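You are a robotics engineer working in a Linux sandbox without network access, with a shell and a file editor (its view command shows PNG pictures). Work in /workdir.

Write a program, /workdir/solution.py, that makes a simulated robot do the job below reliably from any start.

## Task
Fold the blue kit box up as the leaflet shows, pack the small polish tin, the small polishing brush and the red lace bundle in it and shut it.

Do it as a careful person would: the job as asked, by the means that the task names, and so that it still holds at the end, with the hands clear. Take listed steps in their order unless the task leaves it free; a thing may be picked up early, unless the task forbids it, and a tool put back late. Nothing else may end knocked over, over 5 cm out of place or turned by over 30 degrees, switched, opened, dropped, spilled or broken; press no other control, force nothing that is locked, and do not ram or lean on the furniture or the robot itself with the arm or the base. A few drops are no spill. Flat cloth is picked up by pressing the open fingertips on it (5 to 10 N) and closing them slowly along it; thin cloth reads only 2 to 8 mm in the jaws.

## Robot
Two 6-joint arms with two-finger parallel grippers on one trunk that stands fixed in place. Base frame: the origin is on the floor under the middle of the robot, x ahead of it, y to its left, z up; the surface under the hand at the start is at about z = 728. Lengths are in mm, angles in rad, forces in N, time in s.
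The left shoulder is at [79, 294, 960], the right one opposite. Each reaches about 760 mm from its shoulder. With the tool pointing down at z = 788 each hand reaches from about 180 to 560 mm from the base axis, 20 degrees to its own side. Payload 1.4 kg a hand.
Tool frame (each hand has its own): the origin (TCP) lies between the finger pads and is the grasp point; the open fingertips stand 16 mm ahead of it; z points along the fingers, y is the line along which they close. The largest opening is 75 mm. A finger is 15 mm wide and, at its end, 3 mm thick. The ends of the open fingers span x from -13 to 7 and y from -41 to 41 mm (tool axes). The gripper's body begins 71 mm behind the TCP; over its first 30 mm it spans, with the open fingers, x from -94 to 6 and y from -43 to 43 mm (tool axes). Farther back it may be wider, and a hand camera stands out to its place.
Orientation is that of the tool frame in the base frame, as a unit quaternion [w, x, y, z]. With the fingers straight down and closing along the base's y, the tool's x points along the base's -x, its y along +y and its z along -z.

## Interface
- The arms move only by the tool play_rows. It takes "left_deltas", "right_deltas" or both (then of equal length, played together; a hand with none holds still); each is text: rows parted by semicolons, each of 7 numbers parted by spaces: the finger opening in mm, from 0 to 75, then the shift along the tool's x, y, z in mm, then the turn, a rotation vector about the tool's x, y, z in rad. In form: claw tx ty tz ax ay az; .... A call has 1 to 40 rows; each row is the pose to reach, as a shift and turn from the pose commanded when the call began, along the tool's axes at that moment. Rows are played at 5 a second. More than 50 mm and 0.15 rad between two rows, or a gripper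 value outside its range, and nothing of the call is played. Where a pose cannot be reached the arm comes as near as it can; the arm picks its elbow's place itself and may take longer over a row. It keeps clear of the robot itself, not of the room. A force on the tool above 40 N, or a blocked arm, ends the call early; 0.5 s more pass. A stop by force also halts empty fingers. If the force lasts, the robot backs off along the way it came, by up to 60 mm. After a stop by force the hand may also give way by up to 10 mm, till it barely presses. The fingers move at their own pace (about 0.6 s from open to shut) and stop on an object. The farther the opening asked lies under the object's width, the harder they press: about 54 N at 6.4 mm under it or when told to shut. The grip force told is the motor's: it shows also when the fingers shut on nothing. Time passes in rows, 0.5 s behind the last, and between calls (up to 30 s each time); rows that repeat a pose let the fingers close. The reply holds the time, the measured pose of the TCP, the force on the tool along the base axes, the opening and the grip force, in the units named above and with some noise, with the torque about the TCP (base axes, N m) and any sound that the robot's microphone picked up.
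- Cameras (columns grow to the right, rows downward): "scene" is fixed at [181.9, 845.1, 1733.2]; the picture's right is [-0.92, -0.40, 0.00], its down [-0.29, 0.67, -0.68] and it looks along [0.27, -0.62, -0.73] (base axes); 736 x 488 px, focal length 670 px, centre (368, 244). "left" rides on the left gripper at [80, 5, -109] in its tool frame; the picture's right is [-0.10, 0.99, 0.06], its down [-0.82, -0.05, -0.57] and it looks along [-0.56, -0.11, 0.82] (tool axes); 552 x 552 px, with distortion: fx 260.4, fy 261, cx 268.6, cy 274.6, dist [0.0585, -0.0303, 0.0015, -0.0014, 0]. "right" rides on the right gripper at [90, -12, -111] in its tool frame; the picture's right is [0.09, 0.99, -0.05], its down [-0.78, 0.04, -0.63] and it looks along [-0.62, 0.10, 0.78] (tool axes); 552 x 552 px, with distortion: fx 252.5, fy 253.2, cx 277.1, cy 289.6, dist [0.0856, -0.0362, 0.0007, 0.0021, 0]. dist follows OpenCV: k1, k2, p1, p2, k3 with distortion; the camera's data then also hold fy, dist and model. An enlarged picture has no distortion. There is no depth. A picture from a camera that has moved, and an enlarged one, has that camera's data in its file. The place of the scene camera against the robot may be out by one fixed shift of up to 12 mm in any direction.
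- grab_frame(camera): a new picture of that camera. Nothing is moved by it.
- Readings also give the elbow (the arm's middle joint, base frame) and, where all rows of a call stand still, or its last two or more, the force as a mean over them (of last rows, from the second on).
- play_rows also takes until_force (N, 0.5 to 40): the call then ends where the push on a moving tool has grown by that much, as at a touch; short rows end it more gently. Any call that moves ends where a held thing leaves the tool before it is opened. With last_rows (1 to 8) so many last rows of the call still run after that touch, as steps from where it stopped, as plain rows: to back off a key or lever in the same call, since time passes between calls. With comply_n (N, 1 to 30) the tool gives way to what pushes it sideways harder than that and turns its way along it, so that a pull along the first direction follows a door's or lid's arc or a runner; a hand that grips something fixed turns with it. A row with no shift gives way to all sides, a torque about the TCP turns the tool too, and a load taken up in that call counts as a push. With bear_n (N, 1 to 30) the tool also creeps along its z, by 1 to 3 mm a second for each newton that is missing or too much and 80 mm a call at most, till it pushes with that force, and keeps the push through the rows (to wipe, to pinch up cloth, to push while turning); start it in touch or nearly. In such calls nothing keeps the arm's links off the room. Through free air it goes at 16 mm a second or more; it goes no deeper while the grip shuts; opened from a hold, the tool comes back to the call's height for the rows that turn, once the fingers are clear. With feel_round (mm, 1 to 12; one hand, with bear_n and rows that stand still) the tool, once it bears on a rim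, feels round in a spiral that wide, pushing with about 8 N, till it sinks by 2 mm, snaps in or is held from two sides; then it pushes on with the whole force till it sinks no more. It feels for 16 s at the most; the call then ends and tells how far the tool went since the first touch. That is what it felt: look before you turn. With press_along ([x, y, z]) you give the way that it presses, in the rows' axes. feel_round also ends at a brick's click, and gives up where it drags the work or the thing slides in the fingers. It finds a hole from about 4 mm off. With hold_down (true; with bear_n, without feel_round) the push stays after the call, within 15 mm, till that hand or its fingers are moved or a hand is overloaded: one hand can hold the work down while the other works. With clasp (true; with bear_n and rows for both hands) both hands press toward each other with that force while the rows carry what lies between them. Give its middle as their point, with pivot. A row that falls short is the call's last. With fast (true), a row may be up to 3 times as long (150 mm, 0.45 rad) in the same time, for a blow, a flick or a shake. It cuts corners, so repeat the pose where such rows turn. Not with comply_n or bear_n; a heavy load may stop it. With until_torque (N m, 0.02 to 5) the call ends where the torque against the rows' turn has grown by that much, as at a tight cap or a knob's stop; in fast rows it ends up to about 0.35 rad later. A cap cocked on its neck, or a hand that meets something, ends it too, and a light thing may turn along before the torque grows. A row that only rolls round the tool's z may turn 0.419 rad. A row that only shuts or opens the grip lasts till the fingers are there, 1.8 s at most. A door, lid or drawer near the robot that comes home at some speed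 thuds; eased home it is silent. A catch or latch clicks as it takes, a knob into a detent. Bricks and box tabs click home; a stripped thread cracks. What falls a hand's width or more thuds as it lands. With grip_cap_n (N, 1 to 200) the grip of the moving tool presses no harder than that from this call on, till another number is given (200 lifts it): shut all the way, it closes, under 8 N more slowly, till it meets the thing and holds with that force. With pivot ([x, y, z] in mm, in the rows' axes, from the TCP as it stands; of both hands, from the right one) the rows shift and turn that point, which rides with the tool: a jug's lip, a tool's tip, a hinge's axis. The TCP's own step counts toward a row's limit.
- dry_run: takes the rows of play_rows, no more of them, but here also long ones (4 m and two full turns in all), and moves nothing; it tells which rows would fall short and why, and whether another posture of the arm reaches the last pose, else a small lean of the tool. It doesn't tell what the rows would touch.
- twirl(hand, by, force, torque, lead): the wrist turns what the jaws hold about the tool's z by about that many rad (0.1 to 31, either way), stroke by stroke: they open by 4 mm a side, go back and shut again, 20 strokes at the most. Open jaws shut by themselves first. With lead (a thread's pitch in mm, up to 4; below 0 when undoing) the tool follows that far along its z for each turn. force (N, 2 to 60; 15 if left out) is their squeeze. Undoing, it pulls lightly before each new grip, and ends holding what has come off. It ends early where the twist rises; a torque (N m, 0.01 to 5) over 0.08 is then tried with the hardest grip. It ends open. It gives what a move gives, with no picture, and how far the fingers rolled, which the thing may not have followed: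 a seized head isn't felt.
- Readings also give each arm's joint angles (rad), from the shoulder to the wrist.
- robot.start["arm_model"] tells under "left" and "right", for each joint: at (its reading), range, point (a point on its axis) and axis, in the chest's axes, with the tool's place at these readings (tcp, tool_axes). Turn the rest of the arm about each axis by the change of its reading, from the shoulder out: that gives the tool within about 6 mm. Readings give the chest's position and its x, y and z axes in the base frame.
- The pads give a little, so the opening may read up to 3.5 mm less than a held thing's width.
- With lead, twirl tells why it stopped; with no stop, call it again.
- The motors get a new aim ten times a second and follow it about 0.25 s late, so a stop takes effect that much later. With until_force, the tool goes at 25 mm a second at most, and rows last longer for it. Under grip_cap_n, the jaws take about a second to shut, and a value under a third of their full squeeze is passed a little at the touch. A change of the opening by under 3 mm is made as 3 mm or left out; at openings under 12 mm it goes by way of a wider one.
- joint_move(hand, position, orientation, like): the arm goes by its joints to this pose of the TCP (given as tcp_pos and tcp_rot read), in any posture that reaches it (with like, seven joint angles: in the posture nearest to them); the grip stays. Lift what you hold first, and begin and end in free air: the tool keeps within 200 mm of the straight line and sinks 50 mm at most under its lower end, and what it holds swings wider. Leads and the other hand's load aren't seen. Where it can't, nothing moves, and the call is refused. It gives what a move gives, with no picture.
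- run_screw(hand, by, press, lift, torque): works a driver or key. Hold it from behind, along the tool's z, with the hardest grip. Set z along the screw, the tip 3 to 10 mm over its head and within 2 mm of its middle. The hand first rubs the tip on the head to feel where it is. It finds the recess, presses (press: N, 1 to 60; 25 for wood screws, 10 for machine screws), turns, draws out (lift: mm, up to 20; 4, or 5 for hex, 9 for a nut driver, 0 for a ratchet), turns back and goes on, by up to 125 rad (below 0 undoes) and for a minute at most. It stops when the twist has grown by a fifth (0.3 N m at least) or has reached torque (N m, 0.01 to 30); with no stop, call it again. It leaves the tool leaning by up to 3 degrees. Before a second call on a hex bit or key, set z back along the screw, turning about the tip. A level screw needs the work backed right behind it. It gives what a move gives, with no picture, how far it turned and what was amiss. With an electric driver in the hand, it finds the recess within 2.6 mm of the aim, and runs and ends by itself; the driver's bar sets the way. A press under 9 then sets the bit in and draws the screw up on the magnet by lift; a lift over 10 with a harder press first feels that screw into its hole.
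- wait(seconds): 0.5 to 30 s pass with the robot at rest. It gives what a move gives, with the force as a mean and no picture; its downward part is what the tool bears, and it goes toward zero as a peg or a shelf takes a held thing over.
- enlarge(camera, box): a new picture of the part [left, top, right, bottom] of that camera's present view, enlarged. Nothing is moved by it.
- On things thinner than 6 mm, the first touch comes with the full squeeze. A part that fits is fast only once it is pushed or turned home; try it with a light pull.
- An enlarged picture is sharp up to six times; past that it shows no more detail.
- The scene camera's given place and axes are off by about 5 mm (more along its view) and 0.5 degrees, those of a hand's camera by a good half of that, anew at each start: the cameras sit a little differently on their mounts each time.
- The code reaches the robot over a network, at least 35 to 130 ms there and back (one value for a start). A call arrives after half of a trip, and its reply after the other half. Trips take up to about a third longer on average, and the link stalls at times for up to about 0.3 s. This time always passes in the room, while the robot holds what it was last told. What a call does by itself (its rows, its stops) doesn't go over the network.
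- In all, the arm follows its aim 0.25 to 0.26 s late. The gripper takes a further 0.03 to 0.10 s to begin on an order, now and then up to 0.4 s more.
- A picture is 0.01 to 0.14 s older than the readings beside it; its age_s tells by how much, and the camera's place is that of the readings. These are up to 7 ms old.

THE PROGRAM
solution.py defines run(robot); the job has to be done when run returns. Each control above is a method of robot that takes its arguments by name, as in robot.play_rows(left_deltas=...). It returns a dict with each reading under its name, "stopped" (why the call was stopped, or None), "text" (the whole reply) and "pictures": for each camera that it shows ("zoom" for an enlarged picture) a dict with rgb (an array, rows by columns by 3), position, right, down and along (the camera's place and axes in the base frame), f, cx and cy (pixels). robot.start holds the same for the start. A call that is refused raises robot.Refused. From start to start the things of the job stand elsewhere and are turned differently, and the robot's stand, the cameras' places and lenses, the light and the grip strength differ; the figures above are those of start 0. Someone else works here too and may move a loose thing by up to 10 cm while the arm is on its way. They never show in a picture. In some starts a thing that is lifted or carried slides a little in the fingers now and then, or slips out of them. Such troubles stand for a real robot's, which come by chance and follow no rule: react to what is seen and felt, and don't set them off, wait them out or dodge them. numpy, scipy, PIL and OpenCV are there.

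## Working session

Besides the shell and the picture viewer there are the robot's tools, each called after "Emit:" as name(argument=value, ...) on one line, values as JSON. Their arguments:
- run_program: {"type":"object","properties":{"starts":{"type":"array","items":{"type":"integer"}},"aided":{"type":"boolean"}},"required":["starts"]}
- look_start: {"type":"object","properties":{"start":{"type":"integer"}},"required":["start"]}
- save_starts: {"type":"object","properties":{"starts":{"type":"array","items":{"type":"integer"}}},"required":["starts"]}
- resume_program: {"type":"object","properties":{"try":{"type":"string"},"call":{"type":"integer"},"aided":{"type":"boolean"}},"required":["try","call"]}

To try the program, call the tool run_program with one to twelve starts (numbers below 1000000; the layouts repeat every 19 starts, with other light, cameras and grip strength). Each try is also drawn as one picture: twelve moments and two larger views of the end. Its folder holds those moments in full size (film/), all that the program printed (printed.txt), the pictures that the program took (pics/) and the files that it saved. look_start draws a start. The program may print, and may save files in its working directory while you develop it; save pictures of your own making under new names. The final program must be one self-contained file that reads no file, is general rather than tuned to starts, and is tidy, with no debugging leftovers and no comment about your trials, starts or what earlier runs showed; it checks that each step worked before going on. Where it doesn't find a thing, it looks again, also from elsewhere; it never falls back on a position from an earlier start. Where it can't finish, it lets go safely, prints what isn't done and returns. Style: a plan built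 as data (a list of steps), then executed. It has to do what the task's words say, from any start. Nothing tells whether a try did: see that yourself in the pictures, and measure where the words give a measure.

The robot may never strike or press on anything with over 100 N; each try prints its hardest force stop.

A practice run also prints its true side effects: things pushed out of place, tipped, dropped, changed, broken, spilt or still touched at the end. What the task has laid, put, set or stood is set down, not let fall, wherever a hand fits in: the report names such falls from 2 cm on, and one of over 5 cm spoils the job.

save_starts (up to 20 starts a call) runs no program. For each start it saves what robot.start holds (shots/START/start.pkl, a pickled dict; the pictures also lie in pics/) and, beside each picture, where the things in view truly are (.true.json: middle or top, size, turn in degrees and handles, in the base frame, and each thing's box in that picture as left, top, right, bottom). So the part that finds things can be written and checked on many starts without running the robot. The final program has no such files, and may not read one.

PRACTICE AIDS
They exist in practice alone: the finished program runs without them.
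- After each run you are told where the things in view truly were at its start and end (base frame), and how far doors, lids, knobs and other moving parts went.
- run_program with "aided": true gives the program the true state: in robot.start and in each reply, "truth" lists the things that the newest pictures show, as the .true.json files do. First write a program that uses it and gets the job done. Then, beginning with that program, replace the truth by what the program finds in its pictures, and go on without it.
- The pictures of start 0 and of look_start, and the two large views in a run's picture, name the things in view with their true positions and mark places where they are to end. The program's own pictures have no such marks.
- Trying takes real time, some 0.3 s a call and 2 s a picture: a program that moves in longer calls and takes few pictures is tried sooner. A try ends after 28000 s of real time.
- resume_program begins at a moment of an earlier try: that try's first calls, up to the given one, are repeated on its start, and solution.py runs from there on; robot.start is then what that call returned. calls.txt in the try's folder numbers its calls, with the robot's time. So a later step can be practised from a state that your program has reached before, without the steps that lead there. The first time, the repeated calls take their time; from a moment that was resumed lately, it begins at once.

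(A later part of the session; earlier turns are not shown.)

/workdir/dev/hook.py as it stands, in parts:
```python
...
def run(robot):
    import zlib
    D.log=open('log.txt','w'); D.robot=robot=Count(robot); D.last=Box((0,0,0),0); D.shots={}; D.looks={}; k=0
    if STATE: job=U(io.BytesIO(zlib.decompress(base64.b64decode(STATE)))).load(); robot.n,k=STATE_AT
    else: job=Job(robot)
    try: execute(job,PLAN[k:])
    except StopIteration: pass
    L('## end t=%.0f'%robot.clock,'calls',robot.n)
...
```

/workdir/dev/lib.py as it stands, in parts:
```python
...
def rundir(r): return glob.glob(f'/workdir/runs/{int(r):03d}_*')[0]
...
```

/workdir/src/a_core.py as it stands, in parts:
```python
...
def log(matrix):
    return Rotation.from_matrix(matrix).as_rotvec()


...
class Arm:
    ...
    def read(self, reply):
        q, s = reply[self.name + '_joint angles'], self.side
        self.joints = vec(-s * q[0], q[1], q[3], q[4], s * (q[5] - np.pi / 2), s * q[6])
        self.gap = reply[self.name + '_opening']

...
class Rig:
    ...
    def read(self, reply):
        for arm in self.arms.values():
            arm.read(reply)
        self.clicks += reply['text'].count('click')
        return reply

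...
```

```bash
cd /workdir; cat src/h_fold.py src/i_shut.py src/z_plan.py; cat dev/hook.py dev/mk.py dev/lg.sh dev/lib.py
```

```text
# ------------------------------------------------------------------ folding

def pry_side(job, hand):
    """Presses the backs of the fingers on the side's cut edge and raises it, so that it stays ajar."""
    def on_edge(angle, inward, upward, out=45):
        return pose(SIDE_HINGE.at(angle, out - .35 * inward, -1.5), aim(-angle / 2), 0,
                    SIDE_HINGE.axes(angle) @ (-inward, upward, 0), FINGER_BACK)

    job.move({hand: [on_edge(0, 0, 0, 52), on_edge(0, 0, -3, 50)]}, step=5)
    job.move({hand: [on_edge(0, 4, -3), on_edge(0, 10, -4)]}, step=4, hold=2)
    job.move({hand: [on_edge(angle, 10, min(.24 * angle, 4.9)) for angle in range(0, 45, 7)]}, step=8, hold=0)
    for _ in range(3):
        if np.hypot(*(job.where(hand, FINGER_BACK) - SIDE_HINGE.point)[::2]) < 35:
            return
        job.move({hand: [on_edge(42, 10, 4.9)]}, hold=0)
    job.move({hand: [on_edge(30, 7, 2.5), on_edge(18, 2, 0), on_edge(18, 0, 0, 55)]}, step=5)


def fold_side(job, hand):
    """Pries the side ajar, wedges a finger under it and folds it well past upright, since it springs back."""
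    def wedge(point, force=(0, 0, 0), lean=45):
        return pose(point, aim(lean), 30, force, (0, -15, 0))

    def folding(angle, out, ahead=0, force=0):
        return pose(SIDE_HINGE.at(angle, out, ahead), aim(np.clip(170 - angle, 15, 45)), 0,
                    SIDE_HINGE.axes(angle)[:, 1] * force, FINGER_BACK)

    helper = OTHER[hand]
    job.travel({helper: pose((30, 0, 20), aim(25, 0, 90), 20), hand: pose((150, 0, 25), aim())})
    job.hold_down(helper, 28)
    pry_side(job, hand)
    job.move({hand: [wedge((150, 0, 40), lean=20), wedge((150, 0, 8))]}, turn=.12)
    job.move({hand: [wedge((148, 0, 2), (0, 0, -.5)), wedge((130, 0, 2), (-1, 0, -.5))]}, step=5)
    push = Push(job, hand)
    for angle in 12, 30, 50, 70, 90:
        axes = SIDE_HINGE.axes(angle)
        push.to(wedge(SIDE_HINGE.at(angle, 33, -1.5), 5 * axes[:, 1]), (-2, -1, -1), (2, 14, 1), axes)
    job.move({hand: [wedge((112, 0, 32), (-1, 0, 0)), wedge((128, 0, 22)), wedge((150, 0, 25)),
                     pose((145, 0, 18), aim(45)), pose((130, 0, 18), aim(45))]}, step=8)
    push = Push(job, hand)
    for angle in 45, 70, 90, 110, 128, 138, 149, 149, 149, 149, 149:
        push.to(folding(angle, 36, -1.5, angle / 35 if angle < 130 else 9), (-2, -1, -1), (2, 12, 1), SIDE_HINGE.axes(angle))
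    job.rig.wait(5)
    job.move({hand: [folding(angle, 38) for angle in range(136, 60, -12)]}, step=5)
    job.ease_off(helper)
    job.look({hand + ' side': 85, hand + ' front ear': -13, hand + ' back ear': -13})


def fold_ear(job, hand, end):
    """Sweeps an ear in over the floor, pushing low down so that the side stays upright."""
    way = 1 if end == 'back' else -1
    hinge, helper = Hinge((96.5, 63.2 * way, 0), Z * way, Y * way), OTHER[hand]

    def on_ear(angle, out, height, force=1, facing=None):
        facing = angle if facing is None else facing
        axes = aim(np.interp(facing, (50, 110), (30, 12)), 0, np.clip(90 + way * (facing - 90), 10, 100 if way > 0 else 130))
        return pose(hinge.at(angle, out) + height * Z, axes, 0, force * hinge.axes(angle)[:, 1])

    job.travel({helper: pose((55, 0, 20), aim(22, 0, 10)), hand: pose((125, 106 * way, 12), on_ear(0, 0, 0).axes)}, 70)
    job.hold_down(helper, 20)
    for part in ([(-15, 45, 12), (10, 45, 12), (35, 45, 12)], [(55, 43, 14)], [(75, 40, 18)], [(95, 37, 22)],
                 [(115, 37, 22), (136, 38, 20)]):
        job.move({hand: [on_ear(*spot) for spot in part]}, step=6)
    job.rig.wait(3)
    job.move({hand: [on_ear(angle, 42, 20, 0, 136) for angle in (115, 90, 70, 50)]}, step=8)
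    job.ease_off(helper)
    job.look({f'{hand} {end} ear': 88})


def grip_sides(job, grip):
    """Takes a side wall in each hand."""
    job.travel(both(replace(grip.drawn_back(45), gap=36)))
    job.move(both([replace(grip, gap=36)]), step=10)
    job.move(both([grip]), hold=3)


def release_sides(job, grip):
    job.move(both([replace(grip, gap=30)]), hold=3)
    job.move(both([replace(grip.drawn_back(50), gap=30)]))


def carry_tray(job, station):
    """Lifts the tray a little by its sides and sets it on its station."""
    station, grip = job.stations[station], pose((98, 0, 22), aim(12, -90))
    if job.box.is_near(station, 10, 4):
        return
    grip_sides(job, grip)
    job.move(both([grip.shifted(3 * Z)]))
    job.box = Box((*station.origin[:2], job.box.origin[2]), station.yaw, job.box.angles)
    job.move(both([grip.shifted(3 * Z), grip]), step=8, turn=.04, hold=3)
    release_sides(job, grip)
    job.look()


def rock(job, hinge, grip, by):
    """Rocks the tray over a crease, so that the table bends the panel beyond it."""
    grip_sides(job, grip)
    job.move(both([replace(hinge.swing(grip, -angle), force=-min(angle / 8, 3) * Z) for angle in np.linspace(0, by, 6)]))
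    job.rig.wait(3)
    job.move(both([hinge.swing(grip, -angle) for angle in np.linspace(by, 0, 7)]))
    release_sides(job, grip)


def start_front_wall(job):
    rock(job, FRONT_HINGE, pose((98, -20, 20), aim(15, 90)), 46)
    job.look({'front wall': 21, 'left side': 87, 'right side': 87})


def start_back_wall(job):
    rock(job, BACK_HINGE, pose((98, -12, 20), aim(37, -90)), 46)
    job.look({'back wall': 18})


def lock_front_wall(job, hand):
    """Raises the front wall, rolls its inner wall over the ears, squeezes both and presses the tabs home."""
    def on_inner_wall(angle):
        top = FRONT_HINGE.at(90, 45, 0, -25) + 7 * FRONT_HINGE.axes(90 + min(90, .6 * angle))[:, 0]
        return top + FRONT_HINGE.axes(90 + angle) @ (31, -2.5, 0)

    helper, axes, pressing = OTHER[hand], aim(18, 0, 90), aim(28, 0, 20)
    job.travel({helper: pose((45, 15, 20), pressing), hand: pose((25, -166, 20), axes)}, 70)
    job.hold_down(helper, 28)
    for angles in (22, 35, 50), (65, 80), (95,):
        push = Push(job, hand)
        for angle in angles:
            way = FRONT_HINGE.axes(angle)
            push.to(pose(FRONT_HINGE.at(angle, 93) + (25, -4, -14), axes, 0, 3 * way[:, 1]), (-2, -1, -1), (2, 7, 1), way)
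    for angle in range(30, 166, 15):
        point = on_inner_wall(angle)
        gap = 0 if angle < 40 else min(56, point[1] + 84)
        job.move({hand: [pose(point - Y * gap / 2, axes, gap, 7 * FRONT_HINGE.axes(90 + angle)[:, 1])]}, step=6)
    job.move({hand: [pose((25, -63, 16), axes, 5)]}, hold=5)
    job.ease_off(helper)
    job.travel({helper: pose((55, -60, 55), pressing)}, 65)
    job.move({hand: [pose((25, -63, 16), axes, 8)]}, hold=5)
    job.move({helper: [pose((55, -60, 48), pressing)]}, hold=2)
    job.move({helper: [pose((55, -60, 48), pressing, 0, -30 * Z)]}, hold=5)
    job.move({hand: [pose((25, -63, 16), axes, 40)]}, hold=3)
    job.ease_off(helper)
    job.move({hand: [pose((25, -63, 70), axes, 40)]})
    job.look({'front wall': 89.5, 'wall top': 84.5, 'inner wall': 95})


def start_wings(job):
    """Takes a lid wing in each hand and turns them up, one after the other."""
    def on_wing(angle, gap=0, off=(0, 0, 0)):
        return BACK_HINGE.swing(pose(WING_HINGE.at(angle, 20) + off - 2 * Y, aim(90 - angle) @ rot(Y, -12), gap), slope)

    slope = job.box.angles['back wall']
    job.travel(both(on_wing(35, 50, (25, 0, -8))))
    job.move(both([on_wing(35, 50, (-8, 0, -12))]), step=10)
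    job.move(both([on_wing(35, 30, (-3, 0, -9)), on_wing(35, 15, (0, 0, -4)), on_wing(35)]), hold=4)
    for right, left in ((60, 80, 105), (35, 35, 35)), ((85, 65, 55, 55), (55, 75, 90, 105)):
        job.move({RIGHT: [*map(on_wing, right)], LEFT: [*map(on_wing, left)]}, hold=6)
    job.move({RIGHT: [on_wing(57)], LEFT: [on_wing(80), on_wing(57)]})
    job.move(both([on_wing(57, 14)]), hold=3)
    job.move(both([on_wing(57, 14, (22, 0, 34))]))
    job.look({'left wing': 54, 'right wing': 54})


def fold_wing(job, hand):
    """Presses the lid on the table and folds a wing almost flat on it; it springs back to upright."""
    def facing(angle):
        return rot(X, 22) @ aim(np.clip(170 - angle, 20, 52))

    helper, holding, slope = OTHER[hand], aim(42, -30, 90), job.box.angles['back wall']
    way_down = [pose(BACK_HINGE.at(angle, 70, off, 25), holding) for angle, off in ((slope, 15), (slope / 2, 1.5), (0, 1.5))]
    job.travel({helper: way_down[0], hand: pose((144, 180, 50), facing(0))})
    job.move({helper: way_down[1:]}, step=6)
    job.hold_down(helper, 16)
    job.move({hand: [pose((135, 180, 15), facing(0)), pose((118, 180, 15), facing(0))]}, step=8, hold=2)
    push, reached = Push(job, hand), 50
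    for _ in range(16):
        angle = min(reached + 20, 153)
        axes, force = WING_HINGE.axes(angle), (angle - 45) / 16
        push.to(pose(WING_HINGE.at(angle, 27.5, .37 * force - 1.5), facing(angle), 0, force * axes[:, 1], FINGER_BACK),
                (-1, 0, 0), (1, force + 8, 0), axes, hold=2)
        x, _, z = job.where(hand, FINGER_BACK) - WING_HINGE.at(angle, 0, .37 * force - 1.5)
        reached = np.degrees(np.arctan2(z, x)) % 360
        if reached > 148:
            break
    job.rig.wait(3)
    job.move({hand: [pose(WING_HINGE.at(angle, 30), facing(angle)) for angle in range(150, 50, -15)]}, step=5)
    job.move({hand: [pose((144, 180, 40), facing(0))]})
    job.move({helper: way_down[::-1]}, step=6)
    job.look({hand + ' wing': 99})


def on_lid(back, lid, goal):
    """A goal told from the lid's crease as if the lid stood upright, at these angles of back wall and lid."""
    turn = rot(X, back + lid - 90)
    return Goal(BACK_HINGE.at(back, 45) + turn @ goal.tip, turn @ goal.axes, goal.gap, turn @ goal.force)


def raise_back_and_fold_flap(job, hand):
    """Forks the flap, swings back wall and lid upright, then grips the flap and turns it in."""
    def forking(angle):
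        return rot(Z, np.interp(angle, (20, 80), (-25, 0))) @ aim(55, 0, np.interp(angle, (20, 90), (10, 90)))

    def under_flap(angle, along, force=0):
        return pose(BACK_HINGE.at(angle, 186, -1.5, along), forking(angle), 50, force * BACK_HINGE.axes(angle)[:, 1], (0, -25, 0))

    def on_flap(back, lid, flap, gap=0):
        return on_lid(back, lid, pose((30, 0, 123) + 14 * rot(X, flap) @ Z, rot(X, flap) @ forking(90), gap))

    helper, low = OTHER[hand], job.box.angles['back wall'] - 6.5
    job.travel({helper: pose((45, -22, 20), aim(28, -40, 70)), hand: under_flap(low, 140)}, 100)
    job.hold_down(helper, 24)
    job.move({hand: [under_flap(low, 64)]}, step=10)
    job.move({hand: [under_flap(angle, np.interp(angle, (35, 80), (60, 30)), 1.5) for angle in np.linspace(low + 11, 96, 6)]})
    job.move({hand: [on_lid(90, 8, pose((30, -12, 137), forking(90), 26)), on_flap(90, 8, 0)]}, hold=6)
    job.move({hand: [on_flap(75, 0, 40), on_flap(60, 0, 80), on_flap(42, 0, 116)]}, hold=2)
    job.rig.wait(2.5)
    job.move({hand: [on_flap(47, 0, 66)]})
    job.move({hand: [on_flap(47, 0, 66, 16)]}, hold=3)
    job.move({hand: [on_flap(47, 0, 66, 16).drawn_back(100)]})
    job.ease_off(helper)
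    job.look({'back wall': 40, 'lid': 6, 'flap': 61})


# ----------------------------------------------------------------- shutting

FAR_TIP, NEAR_TIP = (4, -20, 0), (4, 20, 0)
WALL_GRIP = pose((79, -63.2, 41.5), aim(57, 0, 90), 2)


def lower_lid(job, hand):
    """One hand holds the front wall while the other swings the lid over, till the wings are in."""
    def behind_lid(back, lid, off=0, force=(0, 0, 0), aside=0):
        total = back + lid
        toward = np.interp(total, (50, 90), (-20, 0))
        spot = on_lid(back, lid, pose((np.interp(total, (50, 85), (55, 0)) + aside, 2 + off, 98), UPRIGHT)).tip
        return pose(spot, aim(55, toward, toward + np.interp(total, (90, 136, 158), (0, 40, 64))), 40, force, FAR_TIP)

    helper, rest = OTHER[hand], (job.box.angles['back wall'], job.box.angles['lid'])
    job.travel({helper: replace(WALL_GRIP.shifted(22 * Z), gap=28), hand: behind_lid(*rest, 28, aside=75)}, 100)
    job.move({helper: [replace(WALL_GRIP, gap=28)]}, step=10, hold=3)
    job.move({helper: [WALL_GRIP]}, hold=4)
    job.move({hand: [behind_lid(*rest, 28)], helper: [replace(WALL_GRIP, force=-8 * Z)]}, step=10)
    push = BracedPush(job, hand)
    job.move({hand: [behind_lid(55, 8, 14, (0, -.7, .3)), behind_lid(70, 10, 5, (0, -1.2, 0))]}, step=10, hold=2)
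    job.move({hand: [behind_lid(85, 13, 0, (0, -1.7, 0))]}, step=10, hold=2)
    for lid, y, z in (26, -1.7, -.7), (39, -1.4, -1.5), (50, -1, -2), (60, -.7, -2.2), (68, -.5, -2.2):
        for _ in range(2):
            push.to(behind_lid(88, lid, 0, (0, y, z)), (-1, -3, -4), (1, 0, 1))


def shut_lid(job, hand):
    """One finger bears on the lid while the other pushes the flap in; the other hand backs the box up."""
    def rolled(by):
        return rot(X, np.interp(by, (0, 30), (0, 18))) @ aim(55, 0, np.interp(by, (-22, 0, 30), (64, 90, 105)))

    def backing(point, force=(0, 0, 0)):
        return pose(point, aim(20), 70, force, (4, -35, 0))

    helper = OTHER[hand]
    lower_lid(job, hand)
    crease = Hinge((0, 72, 48), -X, -Y)
    out = np.linalg.norm((job.where(hand, FAR_TIP) - crease.point)[1:])
    push = BracedPush(job, hand)
    for by in -8, 4, 4:
        push.to(pose(crease.at(20.6, out), rolled(by), 40, -2.2 * Z, FAR_TIP), (-.5, -.3, -5), (.5, .5, 0))
    opened = replace(WALL_GRIP, gap=20)
    job.move({helper: [WALL_GRIP, opened]}, hold=2)
    job.move({helper: [opened.shifted(vec(25, 0, 20)), pose((140, -50, 75), opened.axes, 20), pose((135, 85, 70), aim(30, 0, 30), 50),
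                       backing((35, 84, 50)), backing((35, 80, 8))]}, turn=.12)
    job.move({helper: [backing((35, 75, 2)), backing((35, 75, 0), -8 * Z)]}, step=5)
    push = BracedPush(job, hand)
    for y, z, by, force in (-53, 79, 10, 2), (-47, 76, 16, 4), (-44, 73, 22, 5.5), (-44, 67, 25, 5.5), (-45, 61, 28, 5.5), (-46, 56, 28, 5.5):
        for _ in range(2):
            push.to(pose((0, y, z), rolled(by), 40, (0, force, -2.5), NEAR_TIP), (-1, 0, -6), (1, 12, 0))
    spot = job.where(hand, FAR_TIP)
    job.move({hand: [pose(spot, rolled(by), 40, -2 * Z, FAR_TIP) for by in (20, 0, -15)],
              helper: [backing((35, 75, 0), -8 * Z)]}, step=6, hold=2)
    push = BracedPush(job, hand)
    for z in 60, 60, 53, 53, 49, 49:
        push.to(pose((0, spot[1] - 3, z), rolled(-15), 40, -2 * Z, FAR_TIP), (-.5, -.3, -8), (.5, .5, 0))
    job.rig.wait(4)
    job.ease_off(hand)
    job.move({helper: [backing((35, 75, 0)), backing((35, 88, 10)), backing((60, 90, 90))]})
    job.look({'back wall': 88, 'lid': 93, 'flap': 86})


# ----------------------------------------------------------------- the plan

@dataclass
class Step:
    name: str
    action: callable
    arguments: tuple = ()
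    tries: int = 1


PLAN = [
    Step('look over the table', survey),
    *[Step(f'set the {thing.name} out of the way', make_room, (thing,)) for thing in THINGS],
    Step('bring the flat box in front of the robot', bring_blank),
    Step('gauge the hands against the box', gauge),
    *[Step(f'fold the {hand} side up', fold_side, (hand,)) for hand in (RIGHT, LEFT)],
    *[Step(f'fold the {hand} {end} ear in', fold_ear, (hand, end)) for hand in (RIGHT, LEFT) for end in ('front', 'back')],
    Step('loosen the back wall', start_back_wall),
    Step('move the tray to where the front wall can be worked', carry_tray, ('front',)),
    Step('loosen the front wall', start_front_wall),
    Step('roll the front wall over and lock it', lock_front_wall, (RIGHT,)),
    Step('move the tray to where the lid can be worked', carry_tray, ('lid',)),
    Step('loosen the lid wings', start_wings),
    *[Step(f'fold the {hand} lid wing in', fold_wing, (hand,)) for hand in (RIGHT, LEFT)],
    Step('raise the back wall and fold the flap in', raise_back_and_fold_flap, (RIGHT,)),
    *[Step(f'pack the {thing.name}', pack, (thing,)) for thing in (TIN, BRUSH, LACES)],
    Step('shut the lid', shut_lid, (RIGHT,)),
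]


def attempt(job, step):
    for _ in range(step.tries):
        try:
            step.action(job, *step.arguments)
            return True
        except (Failed, job.rig.robot.Refused) as trouble:
            print(f'{step.name}: {trouble}')
    return False


def execute(job, steps):
    for index, step in enumerate(steps):
        if not attempt(job, step):
            print('Not done:', '; '.join(left.name for left in steps[index:]))
            return


def run(robot):
    execute(Job(robot), PLAN)

# ---- dev hook
import pickle,base64,io,types,sys,time
np.set_printoptions(precision=1,suppress=True,linewidth=200)
SHORT=lambda n:''.join(w[0] for w in n.split())
TNAME=lambda c:'blue kit box '+c.replace('wing','lid wing').replace('flap','lid flap')
NAMES={'polish tin':'small polish tin','polishing brush':'small polishing brush','lace bundle':'red lace bundle'}
class D: pass
def L(*a): print(*a,file=D.log,flush=True)
def print(*a,_p=print,**k):
    _p(*a,**k)
    if 'file' not in k: L(*a)
class Count:
    def __init__(s,r): s.r=r; s.n=0; s.start=r.start; s.Refused=r.Refused; s.truth={}; s.note(r.start); s.clock=0
    def note(s,r):
        s.seen={t['name']:t for t in r.get('truth') or []}; s.truth.update(s.seen); s.clock=r.get('clock',s.__dict__.get('clock'))
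        for l in r.get('text','').split('\n'):
            if 'heard' in l or 'stopped' in l or 'out of reach' in l: L('  >>',l[:260])
        return r
    def __getattr__(s,k):
        def f(**kw): s.n+=1; return s.note(getattr(s.r,k)(**kw))
        return f
class P(pickle.Pickler):
    def persistent_id(s,o):
        if isinstance(o,Count): return 'robot'
        if isinstance(o,(type,types.FunctionType)) and globals().get(o.__name__) is o: return o.__name__
        if isinstance(o,Thing): return [k for k in ('TIN','BRUSH','LACES') if globals()[k] is o][0]
class U(pickle.Unpickler):
    def persistent_load(s,k): return D.robot if k=='robot' else globals()[k]
def dumps(o):
    import zlib
    f=io.BytesIO(); P(f,4).dump(o); return zlib.compress(f.getvalue())
def true_box(job):
    T=D.robot.truth; b=T.get('blue kit box')
    if not b: return None
    yaw=b['yaw']; ax=D.robot.seen.get('blue kit box front wall',{}).get('axis')
    if ax: yaw+=wrap(np.degrees(np.arctan2(ax[1],ax[0]))+180-yaw)
    return Box((*b['centre'][:2],b['foot_top_z'][0]),yaw,{c:T.get(TNAME(c),{}).get('now',0) for c in CREASES})
def compare(job,tag=''):
    t=true_box(job); b=job.box
    if b is None: return
    if t is None: return L('  fit',tag,b.origin,'%.1f'%b.yaw,' '.join('%s=%.0f'%(SHORT(c),b.angles[c]) for c in CREASES if abs(b.angles[c])>2))
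    L('  fit',tag,t.origin,'%.1f'%t.yaw,'err',b.origin-t.origin,'%.1f'%wrap(b.yaw-t.yaw),' '.join('%s=%.0f'%(SHORT(c),t.angles[c])+('(%+.0f)'%(b.angles[c]-t.angles[c]) if abs(b.angles[c]-t.angles[c])>2.5 else '') for c in CREASES if abs(t.angles[c])>2 or abs(b.angles[c])>2.5))
def wrapm(cls,name):
    def deco(f):
        old=getattr(cls,name); setattr(cls,name,lambda s,*a,**k:f(old,s,*a,**k))
    return deco
@wrapm(Rig,'move')
def _(old,rig,paths,*a,**k):
    job=D.job; fr=sys._getframe(2); who=[]
    while fr and fr.f_code.co_name not in('attempt','run'):
        if fr.f_code.co_name not in('move','go','to','<lambda>','_'): who.append(fr.f_code.co_name[:9])
        fr=fr.f_back
    fine=subdivide({h:a.goal for h,a in rig.arms.items()},paths,20,.1); B={h:[rig.arms[h].balls(g) for g in fine[h]] for h in fine}; n=len(next(iter(B.values()))); warn=''
    bc=min(body_clearance(b) for h in B for b in B[h]); ac=min(clearance(*[B[h][i] if h in B else rig.arms[h].balls(rig.arms[h].goal) for h in HANDS]) for i in range(n))
    if bc<3: warn+=' !!body%.0f'%bc
    if ac<0: warn+=' !!arms%.0f'%ac
    for h in fine:
        q=np.array([rig.arms[h].solve(g) for g in fine[h]]); ex=np.maximum(q-JOINT_HIGH,JOINT_LOW-q).max(0)
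        if ex.max()>0: warn+=' !!%sJ%d+%.2f'%(h[0],ex.argmax()+1,ex.max())
    try: old(rig,paths,*a,**k)
    finally:
        s=''
        if job.box is not None:
            for h in paths:
                a=rig.arms[h]; r=lambda v:','.join('%.0f'%x for x in v)
                s+=' %s(%s lag %s%s g%.1f)'%(h[0],r(job.where(h)),r(job.local(h,a.goal.tip-a.pose()[0])),' F '+r(job.local(h,a.goal.force)) if a.goal.force.any() else '',a.gap)
        t=true_box(job)
        if t:
            s+=''.join(' %s=%.0f'%(SHORT(c),t.angles[c]) for c in CREASES if abs(t.angles[c]-D.last.angles[c])>1.5)
            for c in CREASES:
                if abs(t.angles[c]-D.last.angles[c])>1.5: D.last.angles[c]=t.angles[c]
            if np.linalg.norm((t.origin-D.last.origin)[:2])>1.5 or abs(t.yaw-D.last.yaw)>1: s+=' box%.0f,%.0f,%.1f'%(*t.origin[:2],t.yaw); D.last.origin,D.last.yaw=t.origin,t.yaw
        L('   ',D.robot.n,who[0] if who else '',s.replace('-0,','0,').replace('-0 ','0 ')+warn)
@wrapm(View,'__init__')
def _(old,v,pic,arm,other):
    old(v,pic,arm,other); v.n=D.robot.n
    D.shots[D.robot.n]=(arm.name,{k:x for k,x in pic.items() if k!='rgb'},{a.name:(a.joints,a.sense,a.gap,a.error) for a in (arm,other)},dict(D.robot.truth),dict(D.robot.seen),D.k,D.job.box and (D.job.box.origin.copy(),D.job.box.yaw,dict(D.job.box.angles)))
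    pickle.dump(D.shots,open('shots.pkl','wb'))
@wrapm(Job,'look')
def _(old,job,expected={}):
    D.looks[D.robot.n]=expected; pickle.dump(D.looks,open('looks.pkl','wb'))
    r=old(job,expected); compare(job,D.robot.n); t=true_box(job)
    if CHEAT and t: job.box=Box((*t.origin[:2]+job.__dict__.setdefault('off',job.box.origin[:2]-t.origin[:2]),job.box.origin[2]),t.yaw+job.__dict__.setdefault('offy',job.box.yaw-t.yaw),t.angles)
    return r
_attempt=attempt
def attempt(job,step):
    D.job=job; D.k=k=PLAN.index(step); L('##',k,step.name,'t=%.0f'%D.robot.clock,'cpu %.0f'%time.process_time())
    if k>=STOP: raise StopIteration
    r=_attempt(job,step); compare(job,'end')
    open(f'ck{k+1}_{D.robot.n}.pkl','wb').write(dumps(job)); return r
def run(robot):
    import zlib
    D.log=open('log.txt','w'); D.robot=robot=Count(robot); D.last=Box((0,0,0),0); D.shots={}; D.looks={}; k=0
    if STATE: job=U(io.BytesIO(zlib.decompress(base64.b64decode(STATE)))).load(); robot.n,k=STATE_AT
    else: job=Job(robot)
    try: execute(job,PLAN[k:])
    except StopIteration: pass
    L('## end t=%.0f'%robot.clock,'calls',robot.n)
_find_thing=find_thing
def find_thing(thing,views,grid,z,*a):
    p=_find_thing(thing,views,grid,z,*a); t=D.robot.truth.get(NAMES[thing.name])
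    L('  find',thing.name,len(views),p and (p.at[:2],int(p.heading)),t and (t['centre'],t['yaw']),p and t and (p.at-t['centre'])[:2]); return p
"""mk.py [extra dev files] [@run:step] [:stop] [final] -> solution.py from src/*.py (+ hook.py unless 'final')"""
import sys,base64,glob,re
src=''.join(open(f).read() for f in sorted(glob.glob('/workdir/src/[a-z]_*.py'))); st='\nSTATE=None\n'; stop=99
for a in sys.argv[1:]:
    if a[0]=='@':
        r,k=a[1:].split(':'); d=glob.glob(f'/workdir/runs/{int(r):03d}_*')[0]; f=glob.glob(f'{d}/ck{k}_*.pkl')[0]; n=int(re.findall(r'_(\d+)\.pkl',f)[0])
        st=f'\nSTATE={base64.b64encode(open(f,"rb").read())!r}\nSTATE_AT=({n},{k})\n'; print('resume',d.split('/')[-1],'call',n)
    elif a[0]==':': stop=int(a[1:])
    elif a=='cheat': pass
    elif a!='final': src+=open(f'/workdir/dev/{a}.py').read()
if 'final' not in sys.argv: src+=open('/workdir/dev/hook.py').read()+st+f'STOP={stop}\nCHEAT={"cheat" in sys.argv}\n'
open('/workdir/solution.py','w').write(src); compile(src,'s','exec')
#!/bin/bash
# lg.sh run [from [to]] : summary or detailed log of steps
f=$(ls -d /workdir/runs/$(printf %03d $1)_*)/log.txt
if [ -z "$2" ]; then echo "== $f"; awk '/^##/{s=$2; next} /fit [0-9]/{ if ($0 ~ /\([+-][0-9][0-9]|\([+-][6-9]/) print s, $0; next} /fit end/{e=$0; next} /^    [0-9]/{ if ($0 ~ /!!/) {match($0,/!!.*/); print s, $1, $2, substr($0,RSTART)}; next} {print s, $0} END{print e}' $f | cut -c1-200
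else awk -v a=$2 -v b=${3:-$2} '/^##/{s=$2+0} s>=a&&s<=b&&!/fit end/' $f | cut -c1-190; fi
"""offline: all of src/ in one namespace + helpers"""
import glob,pickle,json,time,sys
for f in sorted(glob.glob('/workdir/src/[a-y]_*.py')): exec(compile(open(f).read(),f,'exec'))
from util import sheet
np.set_printoptions(precision=1,suppress=True,linewidth=200)
STARTS=sorted(int(p.split('/')[-1]) for p in glob.glob('/workdir/shots/*'))
def truth(n):
    out={}
    for m in [k for k in STARTS if k%19==n%19 and k!=n]+[n]:
        for f in glob.glob(f'/workdir/shots/{m}/pics/*.true.json'):
            T=json.load(open(f)); T=T if isinstance(T,list) else T.get('things',T); out.update({t['name']:t for t in T})
    return out
def start_views(n):
    s=pickle.load(open(f'/workdir/shots/{n}/start.pkl','rb')); arms={h:Arm(h,s) for h in HANDS}
    return arms,[View(s['pictures'][h],arms[h],arms[OTHER[h]]) for h in HANDS]
def draw(box,v,gain=1.0):
    im=np.clip(v.rgb*gain*(.6+.4*v.free[...,None])+(1-v.free[...,None])*[25,0,0],0,255).astype(np.uint8)
    p,o,_=box.edges(v); px=v.project(p); met=v.find_edges(px,o,2)[1]
    for q,m in zip(np.rint(px).astype(int),met): im[q[1],q[0]]=(0,255,0) if m else (255,0,0)
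    return im
def start_fit(n):
    arms,views=start_views(n)
    box=match_silhouette(Box((420,0,728),0),views,300,range(0,360,6))[0]
    S={v:match_silhouette(box,[v],60,range(-12,13,3)) for v in views}
    good={v:s[0] for v,s in S.items() if s[1]>9000}
    fit=Fit(box,list(good),[300,300,8,60]+[.01]*14,{a:np.diag(ERROR_SPREAD**2) for a in arms.values()})
    fit.pull_to(good); fit.follow_edges((16,12,8,5,3,3)); return arms,views,box
def true_in(box,n,name):
    T=truth(n); b=T['blue kit box']; t=T[name]; d=box.yaw-b['yaw']
    return box.origin+rot(Z,d)@(vec(*t['centre'])-b['centre'])*[1,1,0]+Z*t['size'][2],t['yaw']+d
NAMES={'tin':'small polish tin','brush':'small polishing brush','laces':'red lace bundle'}
def survey(n,run='051'):
    s=pickle.load(open(f'/workdir/shots/{n}/start.pkl','rb')); arms={h:Arm(h,s) for h in HANDS}; views=[]
    for h,pic,st in pickle.load(open(f'/workdir/runs/{run}_start{n}/survey.pkl','rb')):
        for k,a in arms.items(): a.joints,a.sense,a.gap=st[k]
        views.append(View(pic,arms[h],arms[OTHER[h]]))
    box=match_silhouette(Box((420,0,728),0),views,300,range(0,360,6))[0]
    S={v:match_silhouette(box,[v],60,range(-12,13,3)) for v in views}
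    good={v:s[0] for v,s in S.items() if s[1]>9000}
    fit=Fit(box,list(good),[300,300,8,60]+[.01]*14,{a:np.diag(ERROR_SPREAD**2) for a in arms.values()})
    fit.pull_to(good); fit.follow_edges((16,12,8,5,3,3)); return arms,views,box
SURV=(97,100,106,113,117,129,130)
from PIL import Image
import io,zlib
def rundir(r): return glob.glob(f'/workdir/runs/{int(r):03d}_*')[0]
def run_shots(r): return pickle.load(open(rundir(r)+'/shots.pkl','rb'))
S0=pickle.load(open('/workdir/shots/0/start.pkl','rb'))
def run_views(r,calls,arms=None,errors=True):
    S=run_shots(r); arms=arms or {h:Arm(h,S0) for h in HANDS}; out=[]; F=sorted(glob.glob(rundir(r)+'/pics/*.png'),key=lambda f:int(f.split('/')[-1].split('_')[0]))
    for n in calls:
        h,pic,st,T,seen,k,box=S[n]
        for g,a in arms.items():
            a.joints,a.sense,a.gap,e=st[g]
            if errors: a.error=e
        f=[f for f in F if f.endswith(h+'.png') and np.abs(vec(*json.load(open(f[:-4]+'.json'))['position'])-pic['position']).max()<.051]
        f=min(f,key=lambda f:abs(int(f.split('/')[-1].split('_')[0])-n))
        v=View(dict(pic,rgb=np.array(Image.open(f).convert('RGB'))),arms[h],arms[OTHER[h]]); v.T,v.seen,v.box,v.n,v.file=T,seen,box and Box(*box),n,f; out.append(v)
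    return arms,out
def step_calls(r,k): return [n for n,s in run_shots(r).items() if s[5]==k]
class U(pickle.Unpickler):
    def persistent_load(s,k): return None if k=='robot' else globals()[k]
def ck(r,k): return U(io.BytesIO(zlib.decompress(open(glob.glob(f'{rundir(r)}/ck{k}_*.pkl')[0],'rb').read()))).load()
```

```bash
cd /workdir; python3 - <<'E'
import re
s=open('dev/mk.py').read()
s=s.replace("""d=glob.glob(f'/workdir/runs/{int(r):03d}_*')[0]""","""r,_,n=r.partition('.'); d=glob.glob(f'/workdir/runs/{int(r):03d}_*'+(f'start{n}' if n else ''))[0]""")
open('dev/mk.py','w').write(s)
s=open('dev/lib.py').read()
s=s.replace("""def rundir(r): return glob.glob(f'/workdir/runs/{int(r):03d}_*')[0]""","""def rundir(r):
    r,_,n=str(r).partition('.'); return glob.glob(f'/workdir/runs/{int(r):03d}_*'+(f'start{n}' if n else ''))[0]""")
open('dev/lib.py','w').write(s)
s=open('dev/lg.sh').read()
s=s.replace("""f=$(ls -d /workdir/runs/$(printf %03d $1)_*)/log.txt""","""r=${1%%.*}; n=; [[ $1 == *.* ]] && n=start${1##*.}
f=$(ls -d /workdir/runs/$(printf %03d $r)_*$n | head -1)/log.txt""")
open('dev/lg.sh','w').write(s)
E
dev/lg.sh 54.9; dev/lg.sh 54.12 0 4
```

```text
== /workdir/runs/054_start9/log.txt
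0   find lace bundle 12 (array([339., 195.]), 16) ([341.0, 197.0, 743.0], -164.0) [-2. -2.]
0   find polishing brush 12 (array([ 380., -305.]), 82) ([382.0, -306.0, 745.0], -98.0) [-2.  1.]
0   find polish tin 12 (array([369., 276.]), -4) ([369.0, 278.0, 743.0], -141.0) [ 0. -2.]
1   find lace bundle 1 (array([340., 195.]), 16) ([341.0, 197.0, 743.0], -164.0) [-1. -2.]
12   fit 199 [406.  12. 734.] -91.1 err [-4.4 -1.6  0.3] -0.5 bw=18 rs=88(-9) rfe=86 rbe=88 ls=88(-8) lfe=86 lbe=88
15   >> heard: click, click
15 237 lock_fron !!arms-2
15 238 travel !!arms-2
19   fit 283 [403.  10. 734.] -91.7 err [-3.  -1.9  0.1] -0.5 fw=89 wt=83 iw=96 bw=17 rs=89 rfe=90(-3) rbe=88 rw=95(+3) ls=89 lfe=90(-4) lbe=88 lw=89(+7)
20   fit 297 [404.  10. 734.] -91.7 err [-3.4 -1.8  0.1] -0.3 fw=89 wt=83 iw=96 bw=41 l=1(+5) f=65(-4) rs=89 rfe=90(-3) rbe=89 rw=95(+4) ls=89 lfe=90(-4) lbe=88 lw=89(+7)
21   find polish tin 1 (array([371., 276.]), 4) ([369.0, 278.0, 743.0], -141.0) [ 2. -2.]
21   fit 308 [404.  10. 734.] -91.7 err [-3.  -1.8  0.1] -0.3 fw=89 wt=83 iw=96 bw=41 l=1(+5) f=65(-4) rs=89 rfe=90(-3) rbe=89 rw=95(+5) ls=89 lfe=90(-4) lbe=88 lw=89(+6)
22   find polishing brush 1 (array([ 379., -307.]), 84) ([382.0, -306.0, 745.0], -98.0) [-3. -1.]
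22   fit 319 [404.  10. 734.] -91.7 err [-2.8 -1.9  0. ] -0.3 fw=89 wt=83 iw=96 bw=41 l=1(+5) f=65(-4) rs=89 rfe=90(-3) rbe=89 rw=95(+5) ls=89 lfe=90(-4) lbe=88 lw=89(+6)
23   find lace bundle 1 (array([462., 265.]), 16) ([462.0, 268.0, 743.0], -164.0) [ 0. -3.]
23   fit 330 [404.  10. 734.] -91.7 err [-3.1 -2.  -0. ] -0.3 fw=89 wt=83 iw=96 bw=41 l=1(+5) f=65(-4) rs=89 rfe=90(-3) rbe=89 rw=95(+5) ls=89 lfe=90(-4) lbe=88 lw=89(+6)
24   fit 377 [407.   8. 734.] -91.0 err [-3.2 -2.3 -0. ] -0.5 fw=89 wt=83 iw=96 bw=88 l=91 f=89(-3) rs=89 rfe=90(-3) rbe=89 rw=95(+5) ls=89 lfe=90(-4) lbe=89 lw=89(+6)
  fit end [407.   8. 734.] -91.0 err [-3.2 -2.3 -0. ] -0.5 fw=89 wt=83 iw=96 bw=88 l=91 f=89(-3) rs=89 rfe=90(-3) rbe=89 rw=95(+5) ls=89 lfe=90(-4) lbe=89 lw=89(+6)
## 0 look over the table t=0 cpu 0
    1 travel  box472,213,98.0
    4 travel 
    7 travel 
    10 travel 
    13 travel 
    16 travel 
  find lace bundle 12 (array([538., 421.]), 144) ([535.0, 427.0, 739.0], -36.0) [ 3. -6.]
  find polishing brush 12 (array([ 423., -133.]), 6) ([424.0, -132.0, 741.0], 9.0) [-1. -1.]
  find polish tin 12 (array([270., 367.]), 4) ([265.0, 370.0, 740.0], 9.0) [ 5. -3.]
## 1 set the lace bundle out of the way t=22 cpu 13
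## 2 set the polishing brush out of the way t=22 cpu 13
    19 travel  r(-328,97,67 lag -3,-1,3 g74.8) l(-144,156,200 lag 0,2,-2 g0.0)
  find polishing brush 1 (array([ 423., -133.]), 6) ([424.0, -132.0, 741.0], 9.0) [-1. -1.]
    21 move_thin  r(-329,98,4 lag -3,-2,1 g57.9)
    22 move_thin  r(-329,98,4 lag -3,-2,1 g29.1)
    23 travel  r(-433,209,13 lag 0,-6,4 g29.1)
    24 move_thin  r(-433,208,7 lag -1,-5,-2 g28.9)
    25 move_thin  r(-433,208,1 lag -1,-4,4 g45.9)
    26 move_thin  r(-431,199,67 lag -2,4,-2 g45.9)
## 3 set the polish tin out of the way t=55 cpu 14
## 4 bring the flat box in front of the robot t=55 cpu 14
    27 travel  l(55,103,167 lag 1,-2,0 g0.0) r(-331,139,168 lag -2,0,0 g0.0)
    30 travel  l(-72,4,13 lag 1,-2,2 g0.0) r(-72,109,11 lag 1,-3,4 g0.0)
    31 slide  l(17,72,2 lag -1,9,-1 F 1,2,-5 g0.0) r(-177,19,-2 lag -3,-2,3 F 1,-2,-5 g0.0) box468,141,121.2
    32 slide  l(15,78,22 lag 1,3,-1 g0.0) r(-175,13,25 lag -5,4,-4 g0.0)
    33 travel  l(-52,39,168 lag 0,0,0 g0.0) r(-67,294,166 lag 0,-1,2 g0.0)
    36 travel  l(-45,-23,13 lag 1,0,2 g0.0) r(-44,134,10 lag 1,-3,5 g0.0)
    37 slide  l(-72,35,2 lag -3,7,-1 F 0,2,-5 g0.0) r(-99,44,-2 lag -1,0,3 F 0,-2,-5 g0.0) box465,149,137.8
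    38 slide  l(-75,39,22 lag 0,3,-1 g0.0) r(-100,46,15 lag 0,-2,6 g0.0)
    39 travel  l(-40,18,169 lag 1,0,-1 g0.0) r(43,299,166 lag -1,-1,2 g0.0)
    42 travel  l(-24,-32,13 lag 3,0,2 g0.0) r(-21,141,12 lag -1,-2,3 g0.0)
    43 slide  l(-72,15,2 lag -5,6,-1 F -1,2,-5 g0.0) r(-88,79,-2 lag -1,-1,3 F -1,-2,-5 g0.0) box459,156,149.3
    44 slide  l(-75,17,22 lag -1,4,-1 g0.0) r(-88,80,16 lag -2,-1,5 g0.0)
    45 travel  l(-29,10,168 lag -1,0,0 g0.0) r(100,282,168 lag -1,-1,0 g0.0)
    48 travel  l(-6,-34,12 lag 2,0,3 g0.0) r(-4,145,12 lag -1,-3,3 g0.0)
    49 slide  l(-65,3,2 lag -6,4,-1 F -1,2,-5 g0.0) r(-78,98,-2 lag -2,0,3 F -1,-2,-5 g0.0) box453,159,157.6
    50 slide  l(-69,5,22 lag -1,2,-1 g0.0) r(-78,96,18 lag -2,1,3 g0.0)
    51 travel  l(-22,5,168 lag 0,0,0 g0.0) r(140,259,167 lag -1,0,1 g0.0)
    54 travel  l(8,-35,13 lag 0,1,2 g0.0) r(9,145,12 lag -1,-3,3 g0.0)
    55 slide  l(-55,-6,2 lag -8,5,-1 F -1,1,-5 g0.0) r(-71,110,-2 lag -3,-1,3 F -1,-1,-5 g0.0) box448,162,165.5
    56 slide  l(-62,-4,21 lag -1,3,0 g0.0) r(-72,107,18 lag -2,2,3 g0.0)
    57 travel  l(-14,2,169 lag 0,0,-1 g0.0) r(168,234,168 lag 0,1,0 g0.0)
    60 travel  l(20,-32,12 lag 1,1,3 g0.0) r(21,142,12 lag 0,-2,3 g0.0)
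    61 slide  l(-48,-13,2 lag -9,4,-1 F -2,1,-5 g0.0) r(-62,120,-2 lag -2,0,3 F -2,-1,-5 g0.0) box442,164,173.1
    62 slide  l(-55,-10,22 lag -2,2,-1 g0.0) r(-63,118,17 lag -1,2,4 g0.0)
    63 travel  l(-6,1,168 lag 0,0,0 g0.0) r(195,208,166 lag -1,-1,2 g0.0)
    66 travel  l(31,-29,12 lag 2,2,3 g0.0) r(34,138,12 lag -1,-2,3 g0.0)
    67 slide  l(-40,-17,2 lag -10,3,-1 F -2,1,-5 g0.0) r(-51,128,-2 lag -4,0,3 F -2,-1,-5 g0.0) box437,164,-178.9
    68 slide  l(-48,-16,21 lag -2,2,0 g0.0) r(-55,124,21 lag 1,3,0 g0.0)
bring the flat box in front of the robot: the flat box does not follow the hands
Not done: bring the flat box in front of the robot; gauge the hands against the box; fold the right side up; fold the left side up; fold the right front ear in; fold the right back ear in; f
## end t=172 calls 68
```

```bash
cd /workdir; ls runs/054_start9 | head -50; df -h /workdir | tail -1; nproc; free -g | head -2
```

```text
calls.txt
ck10_162.pkl
ck11_175.pkl
ck12_188.pkl
ck13_199.pkl
ck14_199.pkl
ck15_210.pkl
ck16_240.pkl
ck17_240.pkl
ck18_251.pkl
ck19_267.pkl
ck1_18.pkl
ck20_283.pkl
ck21_297.pkl
ck22_308.pkl
ck23_319.pkl
ck24_330.pkl
ck25_377.pkl
ck2_26.pkl
ck3_26.pkl
ck4_26.pkl
ck5_47.pkl
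ck6_68.pkl
ck7_102.pkl
ck8_136.pkl
ck9_149.pkl
film
film.png
log.txt
looks.pkl
pics
printed.txt
shots.pkl
solution.py
/dev/vda        252G  3.1G   79G   4% /
2
               total        used        free      shared  buff/cache   available
Mem:               3           0           3           0           0           3
```

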